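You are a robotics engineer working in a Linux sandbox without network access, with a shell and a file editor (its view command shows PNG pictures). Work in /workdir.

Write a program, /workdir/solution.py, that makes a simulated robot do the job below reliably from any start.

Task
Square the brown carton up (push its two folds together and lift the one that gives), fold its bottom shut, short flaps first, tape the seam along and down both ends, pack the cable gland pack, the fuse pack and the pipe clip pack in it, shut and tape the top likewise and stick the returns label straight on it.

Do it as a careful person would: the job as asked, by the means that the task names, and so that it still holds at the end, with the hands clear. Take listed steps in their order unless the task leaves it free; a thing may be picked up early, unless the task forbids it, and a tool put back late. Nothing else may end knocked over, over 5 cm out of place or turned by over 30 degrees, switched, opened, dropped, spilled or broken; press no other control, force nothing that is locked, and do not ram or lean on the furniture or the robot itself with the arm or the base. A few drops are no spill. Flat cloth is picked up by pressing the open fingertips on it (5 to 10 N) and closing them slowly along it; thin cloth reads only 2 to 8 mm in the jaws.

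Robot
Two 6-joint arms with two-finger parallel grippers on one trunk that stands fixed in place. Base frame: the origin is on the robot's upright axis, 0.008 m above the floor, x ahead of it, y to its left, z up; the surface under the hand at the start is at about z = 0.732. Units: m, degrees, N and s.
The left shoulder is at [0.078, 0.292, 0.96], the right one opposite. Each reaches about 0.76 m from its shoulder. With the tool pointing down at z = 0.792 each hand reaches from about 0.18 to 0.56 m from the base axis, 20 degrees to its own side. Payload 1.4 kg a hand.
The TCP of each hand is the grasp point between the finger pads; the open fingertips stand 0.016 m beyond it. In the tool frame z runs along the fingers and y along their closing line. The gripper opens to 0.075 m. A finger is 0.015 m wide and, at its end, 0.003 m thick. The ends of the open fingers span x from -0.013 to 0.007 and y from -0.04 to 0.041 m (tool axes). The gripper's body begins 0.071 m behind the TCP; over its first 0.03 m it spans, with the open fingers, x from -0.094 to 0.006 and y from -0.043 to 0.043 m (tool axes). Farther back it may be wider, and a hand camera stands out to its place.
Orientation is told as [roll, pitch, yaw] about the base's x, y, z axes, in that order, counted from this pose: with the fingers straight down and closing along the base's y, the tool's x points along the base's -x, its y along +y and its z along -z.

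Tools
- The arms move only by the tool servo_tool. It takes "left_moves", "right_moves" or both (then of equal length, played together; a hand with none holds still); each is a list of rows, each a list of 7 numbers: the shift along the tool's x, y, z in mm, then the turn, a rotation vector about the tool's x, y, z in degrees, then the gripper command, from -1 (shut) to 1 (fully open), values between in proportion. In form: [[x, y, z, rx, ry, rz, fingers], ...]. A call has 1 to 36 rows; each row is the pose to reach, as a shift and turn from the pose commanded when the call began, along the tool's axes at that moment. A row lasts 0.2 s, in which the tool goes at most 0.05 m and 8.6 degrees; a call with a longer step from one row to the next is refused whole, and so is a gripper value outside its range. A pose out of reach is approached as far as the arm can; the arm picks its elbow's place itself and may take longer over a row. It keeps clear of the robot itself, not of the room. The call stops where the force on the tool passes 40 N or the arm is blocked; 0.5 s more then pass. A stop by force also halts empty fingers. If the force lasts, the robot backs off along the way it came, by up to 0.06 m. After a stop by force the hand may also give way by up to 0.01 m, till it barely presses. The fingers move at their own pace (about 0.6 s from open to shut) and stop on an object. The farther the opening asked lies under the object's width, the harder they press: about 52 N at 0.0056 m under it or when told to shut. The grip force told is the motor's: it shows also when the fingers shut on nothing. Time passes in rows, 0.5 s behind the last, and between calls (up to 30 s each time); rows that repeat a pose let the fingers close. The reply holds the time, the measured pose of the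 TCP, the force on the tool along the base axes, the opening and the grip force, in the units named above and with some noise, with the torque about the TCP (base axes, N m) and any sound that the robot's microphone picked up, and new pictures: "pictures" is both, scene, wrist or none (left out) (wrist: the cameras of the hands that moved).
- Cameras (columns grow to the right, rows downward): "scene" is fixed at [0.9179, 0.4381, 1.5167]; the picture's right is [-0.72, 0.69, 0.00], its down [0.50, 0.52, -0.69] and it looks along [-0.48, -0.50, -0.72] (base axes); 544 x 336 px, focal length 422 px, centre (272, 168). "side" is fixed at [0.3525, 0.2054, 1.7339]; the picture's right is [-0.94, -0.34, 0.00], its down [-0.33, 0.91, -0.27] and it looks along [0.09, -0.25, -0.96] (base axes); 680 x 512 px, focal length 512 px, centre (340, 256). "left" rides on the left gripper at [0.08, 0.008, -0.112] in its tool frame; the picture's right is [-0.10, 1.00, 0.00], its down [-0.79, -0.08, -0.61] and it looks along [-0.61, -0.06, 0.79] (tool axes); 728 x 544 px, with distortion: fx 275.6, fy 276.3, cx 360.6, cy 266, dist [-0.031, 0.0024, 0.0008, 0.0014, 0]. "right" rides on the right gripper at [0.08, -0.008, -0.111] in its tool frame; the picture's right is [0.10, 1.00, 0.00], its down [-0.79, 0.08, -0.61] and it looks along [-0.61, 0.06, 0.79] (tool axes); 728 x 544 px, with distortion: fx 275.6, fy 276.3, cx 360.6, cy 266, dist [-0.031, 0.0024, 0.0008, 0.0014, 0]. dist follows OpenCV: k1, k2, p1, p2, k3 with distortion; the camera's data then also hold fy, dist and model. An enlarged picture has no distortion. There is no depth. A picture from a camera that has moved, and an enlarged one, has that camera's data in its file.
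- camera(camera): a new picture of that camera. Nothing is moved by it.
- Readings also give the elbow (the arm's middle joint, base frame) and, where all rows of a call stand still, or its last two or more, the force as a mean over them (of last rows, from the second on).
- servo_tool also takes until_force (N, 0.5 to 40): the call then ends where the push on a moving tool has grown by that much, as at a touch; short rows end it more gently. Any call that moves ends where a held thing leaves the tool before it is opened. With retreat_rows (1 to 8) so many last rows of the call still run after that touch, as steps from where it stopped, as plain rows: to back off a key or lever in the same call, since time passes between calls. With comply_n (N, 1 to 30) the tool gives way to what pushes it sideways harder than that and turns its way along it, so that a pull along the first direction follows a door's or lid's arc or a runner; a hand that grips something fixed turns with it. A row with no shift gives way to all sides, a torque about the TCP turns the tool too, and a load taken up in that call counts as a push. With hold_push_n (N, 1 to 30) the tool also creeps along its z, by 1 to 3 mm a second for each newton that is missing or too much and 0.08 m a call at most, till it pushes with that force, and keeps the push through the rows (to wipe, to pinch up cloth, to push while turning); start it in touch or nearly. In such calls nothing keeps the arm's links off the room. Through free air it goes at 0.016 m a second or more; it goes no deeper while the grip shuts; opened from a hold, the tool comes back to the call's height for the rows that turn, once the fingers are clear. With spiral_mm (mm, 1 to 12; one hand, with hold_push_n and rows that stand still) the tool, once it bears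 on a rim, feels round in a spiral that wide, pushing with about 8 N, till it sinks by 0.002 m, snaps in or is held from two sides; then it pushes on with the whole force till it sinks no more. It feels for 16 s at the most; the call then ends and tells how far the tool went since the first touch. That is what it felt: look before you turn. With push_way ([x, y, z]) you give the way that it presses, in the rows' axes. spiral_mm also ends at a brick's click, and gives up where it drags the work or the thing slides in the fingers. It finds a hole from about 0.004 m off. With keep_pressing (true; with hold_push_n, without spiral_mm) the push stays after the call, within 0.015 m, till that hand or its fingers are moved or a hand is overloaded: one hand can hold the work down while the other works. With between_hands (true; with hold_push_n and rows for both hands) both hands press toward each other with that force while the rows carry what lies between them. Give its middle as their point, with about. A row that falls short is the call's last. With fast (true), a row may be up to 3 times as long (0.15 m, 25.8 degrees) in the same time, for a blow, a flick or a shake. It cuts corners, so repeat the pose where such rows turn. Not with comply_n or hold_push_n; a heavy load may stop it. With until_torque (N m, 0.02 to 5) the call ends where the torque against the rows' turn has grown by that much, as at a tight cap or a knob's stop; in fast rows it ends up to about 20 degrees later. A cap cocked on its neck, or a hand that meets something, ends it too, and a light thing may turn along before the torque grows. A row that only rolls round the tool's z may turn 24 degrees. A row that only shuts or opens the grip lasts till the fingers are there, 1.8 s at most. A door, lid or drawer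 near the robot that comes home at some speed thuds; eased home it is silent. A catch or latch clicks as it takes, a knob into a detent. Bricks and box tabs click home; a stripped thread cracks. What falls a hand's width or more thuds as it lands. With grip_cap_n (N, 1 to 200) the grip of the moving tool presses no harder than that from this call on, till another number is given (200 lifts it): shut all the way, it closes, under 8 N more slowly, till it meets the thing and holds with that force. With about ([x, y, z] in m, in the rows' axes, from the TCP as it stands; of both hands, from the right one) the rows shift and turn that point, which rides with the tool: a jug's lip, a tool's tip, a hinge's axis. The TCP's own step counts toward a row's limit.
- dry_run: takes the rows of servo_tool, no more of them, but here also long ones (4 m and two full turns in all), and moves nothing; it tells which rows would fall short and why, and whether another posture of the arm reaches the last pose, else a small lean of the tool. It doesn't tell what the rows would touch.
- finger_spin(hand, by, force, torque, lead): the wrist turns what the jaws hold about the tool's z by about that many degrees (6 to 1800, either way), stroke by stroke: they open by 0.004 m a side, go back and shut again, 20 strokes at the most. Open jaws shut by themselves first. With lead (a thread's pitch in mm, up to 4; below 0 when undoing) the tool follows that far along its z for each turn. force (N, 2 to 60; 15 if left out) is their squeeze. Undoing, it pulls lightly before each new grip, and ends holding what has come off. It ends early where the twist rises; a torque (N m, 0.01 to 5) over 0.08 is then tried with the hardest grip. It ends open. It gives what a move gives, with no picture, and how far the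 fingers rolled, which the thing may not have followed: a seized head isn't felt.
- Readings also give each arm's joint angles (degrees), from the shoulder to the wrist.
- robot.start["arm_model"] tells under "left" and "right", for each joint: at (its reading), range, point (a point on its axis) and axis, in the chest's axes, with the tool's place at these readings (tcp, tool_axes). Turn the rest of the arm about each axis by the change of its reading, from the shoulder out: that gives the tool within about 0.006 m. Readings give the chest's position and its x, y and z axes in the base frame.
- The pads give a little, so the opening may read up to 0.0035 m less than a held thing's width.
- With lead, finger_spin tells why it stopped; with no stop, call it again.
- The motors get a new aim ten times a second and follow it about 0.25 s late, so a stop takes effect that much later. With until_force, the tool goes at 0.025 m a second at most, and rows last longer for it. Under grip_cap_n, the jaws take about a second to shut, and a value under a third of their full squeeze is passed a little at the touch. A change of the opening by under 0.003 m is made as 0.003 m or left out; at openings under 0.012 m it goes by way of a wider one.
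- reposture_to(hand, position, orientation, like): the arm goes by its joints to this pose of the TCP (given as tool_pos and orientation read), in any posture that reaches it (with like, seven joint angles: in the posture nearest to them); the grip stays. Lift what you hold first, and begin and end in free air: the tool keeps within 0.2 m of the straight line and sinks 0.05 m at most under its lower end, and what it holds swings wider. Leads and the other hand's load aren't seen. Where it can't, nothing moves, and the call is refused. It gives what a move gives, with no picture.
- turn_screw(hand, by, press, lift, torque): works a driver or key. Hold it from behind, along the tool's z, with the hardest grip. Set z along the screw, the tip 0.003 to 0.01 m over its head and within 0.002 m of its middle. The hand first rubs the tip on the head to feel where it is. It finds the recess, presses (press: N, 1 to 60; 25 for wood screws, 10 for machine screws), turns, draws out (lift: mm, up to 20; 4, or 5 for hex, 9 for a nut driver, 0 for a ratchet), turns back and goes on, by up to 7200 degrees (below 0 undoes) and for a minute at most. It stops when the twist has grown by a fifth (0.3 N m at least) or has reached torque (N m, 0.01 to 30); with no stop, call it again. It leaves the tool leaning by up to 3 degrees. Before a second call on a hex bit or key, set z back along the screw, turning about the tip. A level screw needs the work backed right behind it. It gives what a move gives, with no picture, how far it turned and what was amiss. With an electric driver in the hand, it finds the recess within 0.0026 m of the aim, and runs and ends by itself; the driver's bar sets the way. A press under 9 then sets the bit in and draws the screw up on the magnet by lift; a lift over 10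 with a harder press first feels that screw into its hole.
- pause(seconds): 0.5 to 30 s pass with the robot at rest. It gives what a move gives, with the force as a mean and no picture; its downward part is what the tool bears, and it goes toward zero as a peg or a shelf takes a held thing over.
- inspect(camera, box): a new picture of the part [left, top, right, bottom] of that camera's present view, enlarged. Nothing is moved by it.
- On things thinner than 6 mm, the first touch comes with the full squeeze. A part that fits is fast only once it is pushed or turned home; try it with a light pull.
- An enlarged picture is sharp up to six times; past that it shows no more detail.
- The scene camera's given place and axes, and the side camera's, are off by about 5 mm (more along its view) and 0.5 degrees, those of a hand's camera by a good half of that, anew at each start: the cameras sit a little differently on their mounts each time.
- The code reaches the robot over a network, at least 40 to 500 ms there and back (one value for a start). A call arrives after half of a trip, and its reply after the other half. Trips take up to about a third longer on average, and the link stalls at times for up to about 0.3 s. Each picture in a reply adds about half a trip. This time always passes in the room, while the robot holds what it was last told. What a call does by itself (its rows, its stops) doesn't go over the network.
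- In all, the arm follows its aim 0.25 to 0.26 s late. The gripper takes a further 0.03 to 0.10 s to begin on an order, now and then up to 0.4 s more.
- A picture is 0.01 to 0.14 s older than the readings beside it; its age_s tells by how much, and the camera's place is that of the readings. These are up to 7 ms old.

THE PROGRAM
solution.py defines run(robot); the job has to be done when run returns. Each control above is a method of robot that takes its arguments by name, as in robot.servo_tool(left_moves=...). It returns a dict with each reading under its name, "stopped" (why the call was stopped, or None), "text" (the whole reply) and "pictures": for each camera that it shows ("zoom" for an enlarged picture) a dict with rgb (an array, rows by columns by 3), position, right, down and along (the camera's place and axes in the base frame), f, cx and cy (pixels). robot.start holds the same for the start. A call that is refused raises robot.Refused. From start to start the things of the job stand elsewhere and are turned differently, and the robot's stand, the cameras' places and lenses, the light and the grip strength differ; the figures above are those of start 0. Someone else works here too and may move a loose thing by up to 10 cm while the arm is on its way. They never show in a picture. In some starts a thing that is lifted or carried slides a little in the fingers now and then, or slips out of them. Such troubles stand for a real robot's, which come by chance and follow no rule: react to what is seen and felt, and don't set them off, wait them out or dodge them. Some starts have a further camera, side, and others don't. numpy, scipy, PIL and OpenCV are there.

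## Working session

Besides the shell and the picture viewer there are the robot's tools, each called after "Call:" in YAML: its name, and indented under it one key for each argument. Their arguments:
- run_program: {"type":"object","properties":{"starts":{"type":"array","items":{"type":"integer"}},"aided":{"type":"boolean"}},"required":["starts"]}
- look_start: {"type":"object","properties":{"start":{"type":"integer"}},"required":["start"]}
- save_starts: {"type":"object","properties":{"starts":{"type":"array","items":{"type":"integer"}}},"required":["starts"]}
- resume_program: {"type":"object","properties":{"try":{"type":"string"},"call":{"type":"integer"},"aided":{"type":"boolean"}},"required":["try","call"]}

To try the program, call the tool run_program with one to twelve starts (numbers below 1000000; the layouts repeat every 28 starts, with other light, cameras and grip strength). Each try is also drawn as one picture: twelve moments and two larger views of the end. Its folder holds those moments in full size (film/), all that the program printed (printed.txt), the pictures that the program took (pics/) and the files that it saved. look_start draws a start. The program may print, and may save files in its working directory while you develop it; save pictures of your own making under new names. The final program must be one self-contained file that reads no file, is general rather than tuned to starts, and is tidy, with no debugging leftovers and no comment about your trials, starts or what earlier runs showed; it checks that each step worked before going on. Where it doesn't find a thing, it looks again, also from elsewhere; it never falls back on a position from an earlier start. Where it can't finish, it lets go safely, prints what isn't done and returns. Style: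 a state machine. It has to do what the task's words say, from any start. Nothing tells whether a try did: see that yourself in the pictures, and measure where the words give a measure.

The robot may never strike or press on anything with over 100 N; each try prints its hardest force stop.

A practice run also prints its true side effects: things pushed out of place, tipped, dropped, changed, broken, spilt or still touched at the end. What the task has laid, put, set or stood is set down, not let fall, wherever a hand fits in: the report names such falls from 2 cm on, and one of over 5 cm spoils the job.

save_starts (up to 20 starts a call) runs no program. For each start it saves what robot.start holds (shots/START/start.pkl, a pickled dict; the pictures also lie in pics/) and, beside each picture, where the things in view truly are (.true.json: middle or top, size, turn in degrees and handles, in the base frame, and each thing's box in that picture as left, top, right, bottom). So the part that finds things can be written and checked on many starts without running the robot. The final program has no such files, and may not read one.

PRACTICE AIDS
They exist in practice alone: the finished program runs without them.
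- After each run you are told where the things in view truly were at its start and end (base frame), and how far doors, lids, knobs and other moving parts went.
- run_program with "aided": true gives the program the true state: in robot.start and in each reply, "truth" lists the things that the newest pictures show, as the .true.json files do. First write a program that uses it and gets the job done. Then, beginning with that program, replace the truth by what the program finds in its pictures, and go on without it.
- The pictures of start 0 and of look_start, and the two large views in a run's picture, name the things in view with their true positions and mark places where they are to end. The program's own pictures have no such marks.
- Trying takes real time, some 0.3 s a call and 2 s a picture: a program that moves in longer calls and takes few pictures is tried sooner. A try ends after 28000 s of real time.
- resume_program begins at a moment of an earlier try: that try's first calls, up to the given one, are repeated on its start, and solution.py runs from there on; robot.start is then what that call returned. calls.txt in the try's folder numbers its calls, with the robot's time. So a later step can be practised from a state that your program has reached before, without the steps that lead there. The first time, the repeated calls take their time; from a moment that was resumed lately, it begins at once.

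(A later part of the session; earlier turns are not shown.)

Call:
run_program:
  starts: [433,434,435,436,437,438,439,475]
  aided: true

```text
start 433: the program ran to its end; ended at 1070 s after 806 calls; force stops 0; side effects: none; picture: runs/163_start433/film.png
truly, at the start (base frame, m): brown carton middle [0.429, -0.075, 0.739], turned -61.0 degrees; cable gland pack middle [0.307, 0.175, 0.757], turned 91.0 degrees; brown carton inside top [0.39, -0.096, 0.815], turned -61.0 degrees; fuse pack middle [0.428, 0.125, 0.747], turned -146.0 degrees; pipe clip pack middle [0.431, 0.262, 0.756], turned -95.0 degrees; returns label middle [0.575, 0.196, 0.812], turned -78.0 degrees; brown carton left bottom flap middle [0.338, -0.085, 0.745], turned to 0.0 degrees (shut 90.0, open 0.0); brown carton front bottom flap middle [0.352, -0.118, 0.739], turned to 0.0 degrees (shut 90.0, open 0.0); brown carton left wall middle [0.412, -0.044, 0.745], turned to 2.0 degrees (shut 90.0, open 0.0); label feeder middle [0.601, 0.201, 0.774], turned -78.0 degrees; brown carton left top flap middle [0.487, -0.003, 0.745], turned to 0.0 degrees (shut 90.0, open 0.0); brown carton back bottom flap middle [0.424, -0.249, 0.748], turned to 0.0 degrees (shut 90.0, open 0.0); brown carton front top flap middle [0.507, -0.032, 0.739], turned to 0.0 degrees (shut 90.0, open 0.0); brown carton back wall middle [0.502, -0.206, 0.748], turned to 178.0 degrees (shut 90.0, open 0.0); brown carton back top flap middle [0.58, -0.163, 0.748], turned to 0.0 degrees (shut 90.0, open 0.0)
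truly, at the end (base frame, m): brown carton middle [0.49, -0.034, 0.789], turned -42.0 degrees; cable gland pack middle [0.496, -0.095, 0.764], turned 136.0 degrees; brown carton inside top [0.438, -0.091, 0.745], turned -42.0 degrees; fuse pack middle [0.481, -0.129, 0.794], turned 137.0 degrees; pipe clip pack middle [0.45, -0.148, 0.763], turned -39.0 degrees; returns label middle [0.463, -0.066, 0.842], turned -133.0 degrees; brown carton back top flap middle [0.416, -0.123, 0.84], turned to 90.2 degrees (shut 90.0, open 0.0); brown carton back wall middle [0.39, -0.151, 0.789], turned to 92.1 degrees (shut 90.0, open 0.0); brown carton right top flap middle [0.494, -0.143, 0.836], turned to 90.0 degrees (shut 90.0, open 0.0); brown carton left top flap middle [0.386, -0.042, 0.836], turned to 90.0 degrees (shut 90.0, open 0.0); brown carton front top flap middle [0.464, -0.062, 0.84], turned to 90.3 degrees (shut 90.0, open 0.0); brown carton right wall middle [0.523, -0.168, 0.789], turned to 87.9 degrees (shut 90.0, open 0.0); brown carton back bottom flap middle [0.416, -0.123, 0.739], turned to 90.0 degrees (shut 90.0, open 0.0); brown carton left wall middle [0.357, -0.017, 0.789], turned to 87.9 degrees (shut 90.0, open 0.0); brown carton left bottom flap middle [0.386, -0.042, 0.742], turned to 89.7 degrees (shut 90.0, open 0.0); label feeder middle [0.601, 0.201, 0.774], turned -78.0 degrees
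truly, parts that move: brown carton left bottom flap turns from 90 (shut) to 0 (open) degrees: 0 at the start, 0 to 114.5 on the way, 89.7 at the end; brown carton front bottom flap turns from 90 (shut) to 0 (open) degrees: 0 at the start, -1.8 to 90.3 on the way, 90 at the end; brown carton left wall turns from 90 (shut) to 0 (open) degrees: 2 at the start, 2 to 135 on the way, 87.9 at the end; brown carton left top flap turns from 90 (shut) to 0 (open) degrees: 0 at the start, 0 to 114.6 on the way, 90 at the end; brown carton back bottom flap turns from 90 (shut) to 0 (open) degrees: 0 at the start, -8.6 to 90.3 on the way, 90 at the end; brown carton front top flap turns from 90 (shut) to 0 (open) degrees: 0 at the start, -9.5 to 90.3 on the way, 90.3 at the end; brown carton back wall turns from 90 (shut) to 0 (open) degrees: 178 at the start, 45 to 178 on the way, 92.1 at the end; brown carton back top flap turns from 90 (shut) to 0 (open) degrees: 0 at the start, -0.2 to 90.3 on the way, 90.2 at the end

start 434: the program ran to its end; ended at 1495 s after 834 calls; force stops 1, the hardest at 40 N; side effects: none; picture: runs/163_start434/film.png
truly, at the start (base frame, m): brown carton middle [0.459, -0.199, 0.732], turned -82.0 degrees; cable gland pack middle [0.522, 0.021, 0.75], turned 158.0 degrees; brown carton inside top [0.415, -0.205, 0.809], turned -82.0 degrees; fuse pack middle [0.447, 0.171, 0.74], turned -37.0 degrees; pipe clip pack middle [0.401, 0.007, 0.749], turned -131.0 degrees; returns label middle [0.607, 0.17, 0.805], turned -98.0 degrees; brown carton left bottom flap middle [0.37, -0.175, 0.739], turned to 0.0 degrees (shut 90.0, open 0.0); brown carton front bottom flap middle [0.371, -0.21, 0.732], turned to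 0.0 degrees (shut 90.0, open 0.0); brown carton left wall middle [0.454, -0.164, 0.739], turned to 2.0 degrees (shut 90.0, open 0.0); brown carton back bottom flap middle [0.39, -0.359, 0.741], turned to 0.0 degrees (shut 90.0, open 0.0); brown carton back wall middle [0.478, -0.347, 0.741], turned to 178.0 degrees (shut 90.0, open 0.0); brown carton left top flap middle [0.538, -0.153, 0.739], turned to 0.0 degrees (shut 90.0, open 0.0); brown carton front top flap middle [0.547, -0.187, 0.732], turned to 0.0 degrees (shut 90.0, open 0.0); brown carton back top flap middle [0.567, -0.336, 0.741], turned to 0.0 degrees (shut 90.0, open 0.0)
truly, at the end (base frame, m): brown carton middle [0.504, -0.028, 0.783], turned -41.0 degrees; cable gland pack middle [0.517, -0.083, 0.757], turned 138.0 degrees; brown carton inside top [0.454, -0.086, 0.738], turned -41.0 degrees; fuse pack middle [0.492, -0.119, 0.787], turned -42.0 degrees; pipe clip pack middle [0.469, -0.14, 0.756], turned 138.0 degrees; returns label middle [0.475, -0.061, 0.836], turned -132.0 degrees; brown carton back top flap middle [0.432, -0.118, 0.833], turned to 90.2 degrees (shut 90.0, open 0.0); brown carton back wall middle [0.407, -0.147, 0.783], turned to 92.1 degrees (shut 90.0, open 0.0); brown carton right top flap middle [0.51, -0.137, 0.829], turned to 90.0 degrees (shut 90.0, open 0.0); brown carton left top flap middle [0.401, -0.038, 0.829], turned to 90.0 degrees (shut 90.0, open 0.0); brown carton front top flap middle [0.479, -0.057, 0.833], turned to 90.3 degrees (shut 90.0, open 0.0); brown carton right wall middle [0.54, -0.161, 0.783], turned to 87.9 degrees (shut 90.0, open 0.0); brown carton back bottom flap middle [0.432, -0.118, 0.732], turned to 90.0 degrees (shut 90.0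, open 0.0); brown carton left wall middle [0.371, -0.014, 0.783], turned to 87.9 degrees (shut 90.0, open 0.0); brown carton left bottom flap middle [0.401, -0.038, 0.736], turned to 89.7 degrees (shut 90.0, open 0.0); brown carton front bottom flap middle [0.479, -0.057, 0.732], turned to 90.0 degrees (shut 90.0, open 0.0)
truly, parts that move: brown carton left bottom flap turns from 90 (shut) to 0 (open) degrees: 0 at the start, 0 to 114.4 on the way, 89.7 at the end; brown carton front bottom flap turns from 90 (shut) to 0 (open) degrees: 0 at the start, 0 to 90.3 on the way, 90 at the end; brown carton left wall turns from 90 (shut) to 0 (open) degrees: 2 at the start, 2 to 135 on the way, 87.9 at the end; brown carton back bottom flap turns from 90 (shut) to 0 (open) degrees: 0 at the start, -7.7 to 90.3 on the way, 90 at the end; brown carton back wall turns from 90 (shut) to 0 (open) degrees: 178 at the start, 45 to 178 on the way, 92.1 at the end; brown carton left top flap turns from 90 (shut) to 0 (open) degrees: 0 at the start, 0 to 116.9 on the way, 90 at the end; brown carton front top flap turns from 90 (shut) to 0 (open) degrees: 0 at the start, -7.5 to 90.3 on the way, 90.3 at the end; brown carton back top flap turns from 90 (shut) to 0 (open) degrees: 0 at the start, 0 to 90.3 on the way, 90.2 at the end

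start 435: the program ran to its end; ended at 1121 s after 751 calls; force stops 0; side effects: none; picture: runs/163_start435/film.png
truly, at the start (base frame, m): brown carton middle [0.476, -0.08, 0.734], turned -91.0 degrees; cable gland pack middle [0.307, 0.097, 0.752], turned -174.0 degrees; brown carton inside top [0.432, -0.079, 0.811], turned -91.0 degrees; fuse pack middle [0.309, 0.205, 0.742], turned -107.0 degrees; pipe clip pack middle [0.458, 0.253, 0.751], turned -90.0 degrees; returns label middle [0.566, 0.209, 0.808], turned -63.0 degrees; brown carton left bottom flap middle [0.392, -0.044, 0.741], turned to 0.0 degrees (shut 90.0, open 0.0); brown carton front bottom flap middle [0.387, -0.079, 0.734], turned to 0.0 degrees (shut 90.0, open 0.0); brown carton back bottom flap middle [0.385, -0.229, 0.743], turned to 0.0 degrees (shut 90.0, open 0.0); label feeder middle [0.589, 0.221, 0.77], turned -63.0 degrees; brown carton left wall middle [0.477, -0.045, 0.741], turned to 2.0 degrees (shut 90.0, open 0.0); brown carton right bottom flap middle [0.389, -0.264, 0.737], turned to -0.0 degrees (shut 90.0, open 0.0); brown carton back wall middle [0.474, -0.23, 0.743], turned to 178.0 degrees (shut 90.0, open 0.0); brown carton right wall middle [0.474, -0.265, 0.737], turned to 2.0 degrees (shut 90.0, open 0.0); brown carton left top flap middle [0.562, -0.046, 0.741], turned to 0.0 degrees (shut 90.0, open 0.0); brown carton front top flap middle [0.565, -0.081, 0.734], turned to 0.0 degrees (shut 90.0, open 0.0)
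truly, at the end (base frame, m): brown carton middle [0.489, -0.033, 0.785], turned -44.0 degrees; cable gland pack middle [0.497, -0.097, 0.759], turned 132.0 degrees; brown carton inside top [0.436, -0.088, 0.74], turned -44.0 degrees; fuse pack middle [0.474, -0.123, 0.789], turned -46.0 degrees; pipe clip pack middle [0.45, -0.15, 0.758], turned -46.0 degrees; returns label middle [0.464, -0.067, 0.837], turned -135.0 degrees; brown carton back top flap middle [0.413, -0.12, 0.835], turned to 90.2 degrees (shut 90.0, open 0.0); brown carton back wall middle [0.386, -0.147, 0.785], turned to 92.1 degrees (shut 90.0, open 0.0); brown carton right top flap middle [0.49, -0.142, 0.832], turned to 90.0 degrees (shut 90.0, open 0.0); brown carton left top flap middle [0.386, -0.038, 0.832], turned to 90.0 degrees (shut 90.0, open 0.0); brown carton front top flap middle [0.463, -0.06, 0.835], turned to 90.3 degrees (shut 90.0, open 0.0); brown carton right wall middle [0.518, -0.168, 0.785], turned to 87.9 degrees (shut 90.0, open 0.0); brown carton back bottom flap middle [0.413, -0.12, 0.734], turned to 90.0 degrees (shut 90.0, open 0.0); brown carton left wall middle [0.357, -0.012, 0.785], turned to 87.9 degrees (shut 90.0, open 0.0); label feeder middle [0.589, 0.221, 0.77], turned -63.0 degrees; brown carton left bottom flap middle [0.386, -0.038, 0.738], turned to 89.7 degrees (shut 90.0, open 0.0)
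truly, parts that move: brown carton left bottom flap turns from 90 (shut) to 0 (open) degrees: 0 at the start, 0 to 115.5 on the way, 89.7 at the end; brown carton front bottom flap turns from 90 (shut) to 0 (open) degrees: 0 at the start, -1.9 to 90.3 on the way, 90 at the end; brown carton back bottom flap turns from 90 (shut) to 0 (open) degrees: 0 at the start, -8.6 to 90.3 on the way, 90 at the end; brown carton left wall turns from 90 (shut) to 0 (open) degrees: 2 at the start, 2 to 135 on the way, 87.9 at the end; brown carton right bottom flap turns from 90 (shut) to 0 (open) degrees: -0 at the start, -0 to 117.1 on the way, 89.7 at the end; brown carton back wall turns from 90 (shut) to 0 (open) degrees: 178 at the start, 45 to 178 on the way, 92.1 at the end; brown carton right wall turns from 90 (shut) to 0 (open) degrees: 2 at the start, 2 to 135 on the way, 87.9 at the end; brown carton left top flap turns from 90 (shut) to 0 (open) degrees: 0 at the start, -0.8 to 114.7 on the way, 90 at the end

start 436: the program ran to its end; ended at 1021 s after 770 calls; force stops 0; side effects: none; picture: runs/163_start436/film.png
truly, at the start (base frame, m): brown carton middle [0.505, -0.146, 0.746], turned -111.0 degrees; cable gland pack middle [0.361, 0.223, 0.764], turned -94.0 degrees; brown carton inside top [0.463, -0.13, 0.823], turned -111.0 degrees; fuse pack middle [0.491, 0.052, 0.754], turned -177.0 degrees; pipe clip pack middle [0.499, 0.215, 0.763], turned 175.0 degrees; returns label middle [0.615, 0.075, 0.82], turned -99.0 degrees; brown carton front bottom flap middle [0.422, -0.114, 0.746], turned to 0.0 degrees (shut 90.0, open 0.0); brown carton left bottom flap middle [0.438, -0.083, 0.753], turned to 0.0 degrees (shut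 90.0, open 0.0); brown carton back bottom flap middle [0.368, -0.254, 0.755], turned to 0.0 degrees (shut 90.0, open 0.0); brown carton right bottom flap middle [0.359, -0.288, 0.749], turned to -0.0 degrees (shut 90.0, open 0.0); brown carton left wall middle [0.517, -0.113, 0.753], turned to 2.0 degrees (shut 90.0, open 0.0); brown carton back wall middle [0.451, -0.286, 0.755], turned to 178.0 degrees (shut 90.0, open 0.0); brown carton right wall middle [0.438, -0.319, 0.749], turned to 2.0 degrees (shut 90.0, open 0.0); brown carton left top flap middle [0.597, -0.144, 0.753], turned to 0.0 degrees (shut 90.0, open 0.0); brown carton front top flap middle [0.588, -0.178, 0.746], turned to 0.0 degrees (shut 90.0, open 0.0); brown carton back top flap middle [0.534, -0.318, 0.755], turned to 0.0 degrees (shut 90.0, open 0.0)
truly, at the end (base frame, m): brown carton middle [0.495, -0.043, 0.797], turned -44.0 degrees; cable gland pack middle [0.505, -0.106, 0.772], turned -48.0 degrees; brown carton inside top [0.442, -0.099, 0.752], turned -44.0 degrees; fuse pack middle [0.479, -0.132, 0.801], turned 137.0 degrees; pipe clip pack middle [0.457, -0.158, 0.771], turned 138.0 degrees; returns label middle [0.471, -0.079, 0.85], turned -134.0 degrees; brown carton back top flap middle [0.419, -0.13, 0.847], turned to 90.2 degrees (shut 90.0, open 0.0); brown carton back wall middle [0.392, -0.158, 0.797], turned to 92.0 degrees (shut 90.0, open 0.0); brown carton right top flap middle [0.496, -0.152, 0.844], turned to 90.0 degrees (shut 90.0, open 0.0); brown carton left top flap middle [0.391, -0.049, 0.844], turned to 90.0 degrees (shut 90.0, open 0.0); brown carton front top flap middle [0.469, -0.071, 0.847], turned to 90.3 degrees (shut 90.0, open 0.0); brown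 carton right wall middle [0.524, -0.178, 0.797], turned to 88.0 degrees (shut 90.0, open 0.0); brown carton back bottom flap middle [0.419, -0.13, 0.746], turned to 90.0 degrees (shut 90.0, open 0.0); brown carton left wall middle [0.363, -0.023, 0.797], turned to 88.0 degrees (shut 90.0, open 0.0); brown carton left bottom flap middle [0.391, -0.049, 0.75], turned to 89.7 degrees (shut 90.0, open 0.0); brown carton front bottom flap middle [0.469, -0.071, 0.746], turned to 90.0 degrees (shut 90.0, open 0.0)
truly, parts that move: brown carton front bottom flap turns from 90 (shut) to 0 (open) degrees: 0 at the start, -1.9 to 90.3 on the way, 90 at the end; brown carton left bottom flap turns from 90 (shut) to 0 (open) degrees: 0 at the start, 0 to 116.2 on the way, 89.7 at the end; brown carton back bottom flap turns from 90 (shut) to 0 (open) degrees: 0 at the start, -12.8 to 90.3 on the way, 90 at the end; brown carton right bottom flap turns from 90 (shut) to 0 (open) degrees: -0 at the start, -0 to 115.3 on the way, 89.7 at the end; brown carton left wall turns from 90 (shut) to 0 (open) degrees: 2 at the start, 2 to 135 on the way, 88 at the end; brown carton back wall turns from 90 (shut) to 0 (open) degrees: 178 at the start, 45 to 178 on the way, 92 at the end; brown carton right wall turns from 90 (shut) to 0 (open) degrees: 2 at the start, 2 to 135 on the way, 88 at the end; brown carton left top flap turns from 90 (shut) to 0 (open) degrees: 0 at the start, 0 to 115.1 on the way, 90 at the end

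start 437: the program ran to its end; ended at 691 s after 464 calls; force stops 0; side effects: pk carton left top is still touched; picture: runs/163_start437/film.png
truly, at the start (base frame, m): brown carton middle [0.468, 0.028, 0.747], turned -73.0 degrees; cable gland pack middle [0.383, 0.209, 0.766], turned 0.0 degrees; brown carton inside top [0.425, 0.015, 0.824], turned -73.0 degrees; fuse pack middle [0.486, 0.23, 0.756], turned -74.0 degrees; pipe clip pack middle [0.488, 0.44, 0.765], turned -58.0 degrees; returns label middle [0.614, 0.271, 0.821], turned -113.0 degrees; brown carton left bottom flap middle [0.376, 0.037, 0.754], turned to 0.0 degrees (shut 90.0, open 0.0); brown carton front bottom flap middle [0.383, 0.002, 0.747], turned to 0.0 degrees (shut 90.0, open 0.0); brown carton back bottom flap middle [0.427, -0.141, 0.757], turned to 0.0 degrees (shut 90.0, open 0.0); brown carton left wall middle [0.457, 0.062, 0.754], turned to 2.0 degrees (shut 90.0, open 0.0); brown carton back wall middle [0.512, -0.115, 0.757], turned to 178.0 degrees (shut 90.0, open 0.0); brown carton left top flap middle [0.538, 0.087, 0.754], turned to 0.0 degrees (shut 90.0, open 0.0); brown carton front top flap middle [0.552, 0.055, 0.747], turned to 0.0 degrees (shut 90.0, open 0.0); brown carton back top flap middle [0.597, -0.089, 0.757], turned to 0.0 degrees (shut 90.0, open 0.0); label feeder middle [0.638, 0.262, 0.783], turned -113.0 degrees
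truly, at the end (base frame, m): brown carton middle [0.318, -0.131, 0.901], turned -57.0 degrees; cable gland pack middle [0.383, 0.209, 0.766], turned 0.0 degrees; brown carton inside top [0.37, -0.106, 0.833], turned -57.0 degrees; fuse pack middle [0.486, 0.23, 0.756], turned -74.0 degrees; pipe clip pack middle [0.488, 0.44, 0.765], turned -58.0 degrees; returns label middle [0.614, 0.271, 0.821], turned -113.0 degrees; brown carton front top flap middle [0.245, -0.18, 0.884], turned to 1.4 degrees (shut 90.0, open 0.0); brown carton right top flap middle [0.326, -0.273, 0.823], turned to 0.0 degrees (shut 90.0, open 0.0); brown carton right wall middle [0.396, -0.227, 0.838], turned to 87.4 degrees (shut 90.0, open 0.0); brown carton front bottom flap middle [0.367, -0.103, 0.872], turned to 89.9 degrees (shut 90.0, open 0.0); brown carton back bottom flap middle [0.387, -0.108, 0.797], turned to 89.9 degrees (shut 90.0, open 0.0); brown carton back top flap middle [0.28, -0.184, 0.735], turned to 0.2 degrees (shut 90.0, open 0.0); brown carton left top flap middle [0.206, -0.087, 0.799], turned to 1.4 degrees (shut 90.0, open 0.0); brown carton left bottom flap middle [0.334, -0.046, 0.828], turned to 89.7 degrees (shut 90.0, open 0.0); brown carton back wall middle [0.353, -0.135, 0.751], turned to 92.6 degrees (shut 90.0, open 0.0); blue tape gun middle [0.445, -0.458, 0.775], turned 62.0 degrees
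truly, parts that move: brown carton left bottom flap turns from 90 (shut) to 0 (open) degrees: 0 at the start, 0 to 114.4 on the way, 89.7 at the end; brown carton front bottom flap turns from 90 (shut) to 0 (open) degrees: 0 at the start, 0 to 90.3 on the way, 89.9 at the end; brown carton back bottom flap turns from 90 (shut) to 0 (open) degrees: 0 at the start, -7.9 to 90.3 on the way, 89.9 at the end; brown carton left wall turns from 90 (shut) to 0 (open) degrees: 2 at the start, 2 to 135 on the way, 87.4 at the end; brown carton back wall turns from 90 (shut) to 0 (open) degrees: 178 at the start, 45 to 178 on the way, 92.6 at the end; brown carton left top flap turns from 90 (shut) to 0 (open) degrees: 0 at the start, 0 to 1.4 on the way, 1.4 at the end; brown carton front top flap turns from 90 (shut) to 0 (open) degrees: 0 at the start, -7.1 to 1.5 on the way, 1.4 at the end; brown carton back top flap turns from 90 (shut) to 0 (open) degrees: 0 at the start, 0 to 8.6 on the way, 0.2 at the end

start 438: the program ran to its end; ended at 1007 s after 751 calls; force stops 0; side effects: none; picture: runs/163_start438/film.png
truly, at the start (base frame, m): brown carton middle [0.478, -0.11, 0.742], turned -102.0 degrees; cable gland pack middle [0.405, 0.27, 0.76], turned -130.0 degrees; brown carton inside top [0.434, -0.101, 0.819], turned -102.0 degrees; fuse pack middle [0.537, 0.034, 0.75], turned 172.0 degrees; pipe clip pack middle [0.553, 0.306, 0.759], turned -66.0 degrees; returns label middle [0.634, 0.128, 0.815], turned -102.0 degrees; brown carton front bottom flap middle [0.391, -0.093, 0.742], turned to 0.0 degrees (shut 90.0, open 0.0); brown carton left bottom flap middle [0.402, -0.059, 0.748], turned to 0.0 degrees (shut 90.0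, open 0.0); brown carton back bottom flap middle [0.361, -0.24, 0.751], turned to 0.0 degrees (shut 90.0, open 0.0); brown carton right bottom flap middle [0.358, -0.275, 0.744], turned to -0.0 degrees (shut 90.0, open 0.0); brown carton left wall middle [0.485, -0.076, 0.748], turned to 2.0 degrees (shut 90.0, open 0.0); brown carton back wall middle [0.448, -0.257, 0.751], turned to 178.0 degrees (shut 90.0, open 0.0); brown carton right wall middle [0.441, -0.292, 0.744], turned to 2.0 degrees (shut 90.0, open 0.0); brown carton left top flap middle [0.568, -0.093, 0.748], turned to 0.0 degrees (shut 90.0, open 0.0); brown carton front top flap middle [0.565, -0.128, 0.742], turned to 0.0 degrees (shut 90.0, open 0.0); brown carton back top flap middle [0.535, -0.275, 0.751], turned to 0.0 degrees (shut 90.0, open 0.0)
truly, at the end (base frame, m): brown carton middle [0.498, -0.034, 0.792], turned -43.0 degrees; cable gland pack middle [0.509, -0.093, 0.767], turned 135.0 degrees; brown carton inside top [0.446, -0.09, 0.748], turned -43.0 degrees; fuse pack middle [0.487, -0.127, 0.797], turned 135.0 degrees; pipe clip pack middle [0.455, -0.142, 0.766], turned -42.0 degrees; returns label middle [0.472, -0.065, 0.845], turned -132.0 degrees; brown carton back top flap middle [0.423, -0.122, 0.843], turned to 90.2 degrees (shut 90.0, open 0.0); brown carton back wall middle [0.397, -0.15, 0.792], turned to 92.0 degrees (shut 90.0, open 0.0); brown carton right top flap middle [0.501, -0.143, 0.839], turned to 90.0 degrees (shut 90.0, open 0.0); brown carton left top flap middle [0.394, -0.041, 0.839], turned to 90.0 degrees (shut 90.0, open 0.0); brown carton front top flap middle [0.472, -0.062, 0.843], turned to 90.3 degrees (shut 90.0, open 0.0); brown carton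 right wall middle [0.529, -0.168, 0.792], turned to 88.0 degrees (shut 90.0, open 0.0); brown carton back bottom flap middle [0.423, -0.122, 0.742], turned to 90.0 degrees (shut 90.0, open 0.0); brown carton left wall middle [0.365, -0.016, 0.792], turned to 88.0 degrees (shut 90.0, open 0.0); blue tape gun middle [0.404, -0.546, 0.769], turned -2.0 degrees; brown carton left bottom flap middle [0.394, -0.041, 0.746], turned to 89.7 degrees (shut 90.0, open 0.0)
truly, parts that move: brown carton front bottom flap turns from 90 (shut) to 0 (open) degrees: 0 at the start, 0 to 90.3 on the way, 90 at the end; brown carton left bottom flap turns from 90 (shut) to 0 (open) degrees: 0 at the start, 0 to 119.3 on the way, 89.7 at the end; brown carton back bottom flap turns from 90 (shut) to 0 (open) degrees: 0 at the start, -8.3 to 90.3 on the way, 90 at the end; brown carton right bottom flap turns from 90 (shut) to 0 (open) degrees: -0 at the start, -0 to 113.9 on the way, 89.7 at the end; brown carton left wall turns from 90 (shut) to 0 (open) degrees: 2 at the start, 2 to 133.8 on the way, 88 at the end; brown carton back wall turns from 90 (shut) to 0 (open) degrees: 178 at the start, 46.2 to 178 on the way, 92 at the end; brown carton right wall turns from 90 (shut) to 0 (open) degrees: 2 at the start, 2 to 133.8 on the way, 88 at the end; brown carton left top flap turns from 90 (shut) to 0 (open) degrees: 0 at the start, 0 to 114.8 on the way, 90 at the end

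start 439: the program ran to its end; ended at 1222 s after 717 calls; force stops 0; side effects: none; picture: runs/163_start439/film.png
truly, at the start (base frame, m): brown carton middle [0.483, -0.108, 0.741], turned -93.0 degrees; cable gland pack middle [0.333, 0.147, 0.759], turned -81.0 degrees; brown carton inside top [0.438, -0.106, 0.817], turned -93.0 degrees; fuse pack middle [0.45, 0.123, 0.749], turned -141.0 degrees; pipe clip pack middle [0.387, 0.307, 0.758], turned -129.0 degrees; returns label middle [0.557, 0.201, 0.814], turned -91.0 degrees; brown carton left bottom flap middle [0.399, -0.069, 0.747], turned to 0.0 degrees (shut 90.0, open 0.0); brown carton front bottom flap middle [0.394, -0.104, 0.741], turned to 0.0 degrees (shut 90.0, open 0.0); brown carton left wall middle [0.484, -0.073, 0.747], turned to 2.0 degrees (shut 90.0, open 0.0); brown carton back bottom flap middle [0.387, -0.254, 0.75], turned to 0.0 degrees (shut 90.0, open 0.0); brown carton right bottom flap middle [0.389, -0.289, 0.743], turned to -0.0 degrees (shut 90.0, open 0.0); brown carton back wall middle [0.476, -0.258, 0.75], turned to 178.0 degrees (shut 90.0, open 0.0); brown carton left top flap middle [0.569, -0.077, 0.747], turned to 0.0 degrees (shut 90.0, open 0.0); brown carton front top flap middle [0.571, -0.112, 0.741], turned to 0.0 degrees (shut 90.0, open 0.0); brown carton right wall middle [0.474, -0.293, 0.743], turned to 2.0 degrees (shut 90.0, open 0.0); brown carton back top flap middle [0.565, -0.262, 0.75], turned to 0.0 degrees (shut 90.0, open 0.0)
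truly, at the end (base frame, m): brown carton middle [0.483, -0.039, 0.791], turned -43.0 degrees; cable gland pack middle [0.485, -0.098, 0.766], turned -44.0 degrees; brown carton inside top [0.431, -0.095, 0.747], turned -43.0 degrees; fuse pack middle [0.469, -0.132, 0.795], turned 136.0 degrees; pipe clip pack middle [0.448, -0.158, 0.765], turned 140.0 degrees; returns label middle [0.455, -0.073, 0.844], turned -134.0 degrees; brown carton back top flap middle [0.409, -0.127, 0.842], turned to 90.2 degrees (shut 90.0, open 0.0); brown carton back wall middle [0.382, -0.155, 0.791], turned to 92.2 degrees (shut 90.0, open 0.0); brown carton right top flap middle [0.486, -0.148, 0.838], turned to 90.0 degrees (shut 90.0, open 0.0); brown carton left top flap middle [0.38, -0.046, 0.838], turned to 90.0 degrees (shut 90.0, open 0.0); brown carton front top flap middle [0.457, -0.067, 0.842], turned to 90.3 degrees (shut 90.0, open 0.0); brown carton right wall middle [0.515, -0.173, 0.791], turned to 87.8 degrees (shut 90.0, open 0.0); brown carton back bottom flap middle [0.409, -0.127, 0.741], turned to 90.0 degrees (shut 90.0, open 0.0); brown carton left wall middle [0.351, -0.021, 0.791], turned to 87.8 degrees (shut 90.0, open 0.0); brown carton left bottom flap middle [0.38, -0.046, 0.744], turned to 89.7 degrees (shut 90.0, open 0.0); label feeder middle [0.583, 0.2, 0.776], turned -91.0 degrees
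truly, parts that move: brown carton left bottom flap turns from 90 (shut) to 0 (open) degrees: 0 at the start, 0 to 115.6 on the way, 89.7 at the end; brown carton front bottom flap turns from 90 (shut) to 0 (open) degrees: 0 at the start, 0 to 90.3 on the way, 90 at the end; brown carton left wall turns from 90 (shut) to 0 (open) degrees: 2 at the start, 2 to 135 on the way, 87.8 at the end; brown carton back bottom flap turns from 90 (shut) to 0 (open) degrees: 0 at the start, -7.2 to 90.3 on the way, 90 at the end; brown carton right bottom flap turns from 90 (shut) to 0 (open) degrees: -0 at the start, -0 to 115.9 on the way, 89.7 at the end; brown carton back wall turns from 90 (shut) to 0 (open) degrees: 178 at the start, 45 to 178 on the way, 92.2 at the end; brown carton left top flap turns from 90 (shut) to 0 (open) degrees: 0 at the start, 0 to 115 on the way, 90 at the end; brown carton front top flap turns from 90 (shut) to 0 (open) degrees: 0 at the start, -7.7 to 90.3 on the way, 90.3 at the end

start 475: the program ran to its end; ended at 1786 s after 996 calls; force stops 0; side effects: none; picture: runs/163_start475/film.png
truly, at the start (base frame, m): brown carton middle [0.493, -0.226, 0.734], turned -95.0 degrees; cable gland pack middle [0.484, 0.003, 0.752], turned -179.0 degrees; brown carton inside top [0.449, -0.222, 0.811], turned -95.0 degrees; fuse pack middle [0.647, 0.027, 0.742], turned 58.0 degrees; pipe clip pack middle [0.672, 0.164, 0.751], turned 104.0 degrees; returns label middle [0.731, -0.032, 0.808], turned -106.0 degrees; brown carton left bottom flap middle [0.412, -0.183, 0.741], turned to 0.0 degrees (shut 90.0, open 0.0); brown carton front bottom flap middle [0.405, -0.218, 0.734], turned to 0.0 degrees (shut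 90.0, open 0.0); brown carton left wall middle [0.497, -0.191, 0.741], turned to 2.0 degrees (shut 90.0, open 0.0); brown carton back bottom flap middle [0.391, -0.367, 0.743], turned to 0.0 degrees (shut 90.0, open 0.0); brown carton right bottom flap middle [0.391, -0.402, 0.737], turned to -0.0 degrees (shut 90.0, open 0.0); brown carton back wall middle [0.479, -0.375, 0.743], turned to 178.0 degrees (shut 90.0, open 0.0); brown carton left top flap middle [0.581, -0.199, 0.741], turned to 0.0 degrees (shut 90.0, open 0.0); brown carton front top flap middle [0.582, -0.235, 0.734], turned to 0.0 degrees (shut 90.0, open 0.0); brown carton right wall middle [0.476, -0.411, 0.737], turned to 2.0 degrees (shut 90.0, open 0.0); brown carton back top flap middle [0.568, -0.384, 0.743], turned to 0.0 degrees (shut 90.0, open 0.0)
truly, at the end (base frame, m): brown carton middle [0.526, -0.06, 0.785], turned -41.0 degrees; cable gland pack middle [0.547, -0.119, 0.76], turned 137.0 degrees; fuse pack middle [0.523, -0.16, 0.789], turned -43.0 degrees; pipe clip pack middle [0.501, -0.179, 0.759], turned 137.0 degrees; returns label middle [0.505, -0.095, 0.837], turned -130.0 degrees; brown carton back top flap middle [0.454, -0.151, 0.835], turned to 90.2 degrees (shut 90.0, open 0.0); brown carton back wall middle [0.429, -0.18, 0.785], turned to 92.0 degrees (shut 90.0, open 0.0); brown carton left top flap middle [0.422, -0.071, 0.832], turned to 90.0 degrees (shut 90.0, open 0.0); brown carton right top flap middle [0.532, -0.169, 0.832], turned to 90.0 degrees (shut 90.0, open 0.0); brown carton front top flap middle [0.501, -0.089, 0.835], turned to 90.3 degrees (shut 90.0, open 0.0); brown carton left wall middle [0.393, -0.047, 0.785], turned to 88.0 degrees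 (shut 90.0, open 0.0); brown carton back bottom flap middle [0.454, -0.151, 0.734], turned to 90.0 degrees (shut 90.0, open 0.0); brown carton right wall middle [0.562, -0.193, 0.785], turned to 88.0 degrees (shut 90.0, open 0.0); brown carton left bottom flap middle [0.422, -0.071, 0.738], turned to 89.7 degrees (shut 90.0, open 0.0); brown carton front bottom flap middle [0.501, -0.089, 0.734], turned to 90.0 degrees (shut 90.0, open 0.0)
truly, parts that move: brown carton left bottom flap turns from 90 (shut) to 0 (open) degrees: 0 at the start, 0 to 109.9 on the way, 89.7 at the end; brown carton front bottom flap turns from 90 (shut) to 0 (open) degrees: 0 at the start, -3 to 90.3 on the way, 90 at the end; brown carton left wall turns from 90 (shut) to 0 (open) degrees: 2 at the start, 2 to 135 on the way, 88 at the end; brown carton back bottom flap turns from 90 (shut) to 0 (open) degrees: 0 at the start, -11.5 to 90.3 on the way, 90 at the end; brown carton right bottom flap turns from 90 (shut) to 0 (open) degrees: -0 at the start, -0 to 117.2 on the way, 89.7 at the end; brown carton back wall turns from 90 (shut) to 0 (open) degrees: 178 at the start, 45 to 178 on the way, 92 at the end; brown carton left top flap turns from 90 (shut) to 0 (open) degrees: 0 at the start, 0 to 114.3 on the way, 90 at the end; brown carton front top flap turns from 90 (shut) to 0 (open) degrees: 0 at the start, -9.3 to 90.3 on the way, 90.3 at the end
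```

```bash
cd /workdir && ./sm 163; ./rips 163
```

```text
433: square@85 !reach 113 right [-13.  52.  54.  88.  37. -28.] | start_tape@270 !STOP 271 row 9 (right hand): the held thing left the tool | !SETBACK 272 an arm has been stopped [start_tape, travel, go, move, play, play] | END in check_label@796 806 1232s (3 events)
434: start_tape@286 !STOP 287 row 23 (left hand): the force on the tool passed its limit at 40 N (the readings are from after the stop) | !SETBACK 288 an arm has been stopped [start_tape, travel, go, move, play, play] | !STOP 316 row 14 (right hand): the held thing left the tool | !SOUND 316 [thud] | END in check_label@824 834 1525s (5 events)
435: END in check_label@741 751 1226s (0 events)
436: turn_gun@161 !STOP 171 row 7 (right hand): the held thing left the tool | !SETBACK 172 an arm has been stopped [turn_gun, put, travel, go, move, play, play] | END in check_label@760 770 1148s (2 events)
437: turn_gun@117 !STOP 129 row 7 (right hand): the held thing left the tool | !SETBACK 130 an arm has been stopped [turn_gun, put, travel, go, move, play, play] | turn@351 !reach 366 right [ -9.  59.  40.  90.  21. -62.] | !reach 367 right [ -9.  58.  34.  90.  21. -62.] | END in turn@446 464 823s (14 events)
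438: turn@340 !reach 357 right [ -9.  53.  40.  90.  22. -65.] | !SETBACK 357 the carton has slipped from between the hands [turn, lift_by_walls, lead] | !reach 358 right [ -9.  53.  40.  90.  22. -65.] | !reach 360 right [ -7.  40.  50.  90.  37. -52.] | END in check_label@741 751 1162s (4 events)
439: END in check_label@707 717 1318s (0 events)
475: measure@6 !SHORT 11 left  row 17 (row 17: the arm would meet the robots body; short by 0.014 m and 9.0 degrees) | start_tape@308 !STOP 309 row 21 (right hand): the held thing left the tool | !SETBACK 310 an arm has been stopped [start_tape, travel, go, move, play, play] | !RECOVER 418 Setback(the tape gun is out of reach) [come_away, come_away, set_right, draw, plan_draw] | END in check_label@986 996 1700s (5 events)
163_433  s270:! s342:..RRR......R.RR f361:RRRRRRRRR.......R.................R...<snap407> s653:..RRR......R.R................. f688:RRRRRR.RRR.......RRR...<snap719>
163_434  s286:! s387:..RRR......R.......R.R f413:RRRRRRRRR......RRR...<snap442> s697:..RRR......R.RR f717:R.R.RR.RRRRR.......RRR...<snap750>
163_435  s291:..RRR......R.RR f310:RRRRRRRRR.......RRR...<snap340> s621:..RRR......R.RR f640:RRRRRRRRR.......RRR...<snap670>
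163_436  s321:..RRR......R.RR f340:RRRRRRRRR.......RRR...<snap370> s625:..RRR......R.RR f644:R....R.......R.RRRRRR......RRR...<snap685>
163_437  s285:..RRR......RRR f303:RRRRRRRR.......R.......RRR...<snap340>
163_438  s265:..RRR......RRR f283:RRRRRRRRR.......R.................R...<snap329> s618:..RRR......RRR f637:RRRRRRRRR......RRR...<snap666>
163_439  s277:..RRR......R.RR f296:RRRRRRRRR.......RRR...<snap326> s584:..RRR......R.RR f603:RRRRRRRRR.......RRR...<snap633>
163_475  s308:!! s522:..RRR......R.RR f541:RRRRRRRRR......RRR...<snap570> s862:..RRR......R.RR f882:RRRRRRRRR.......RRR...<snap912>
```

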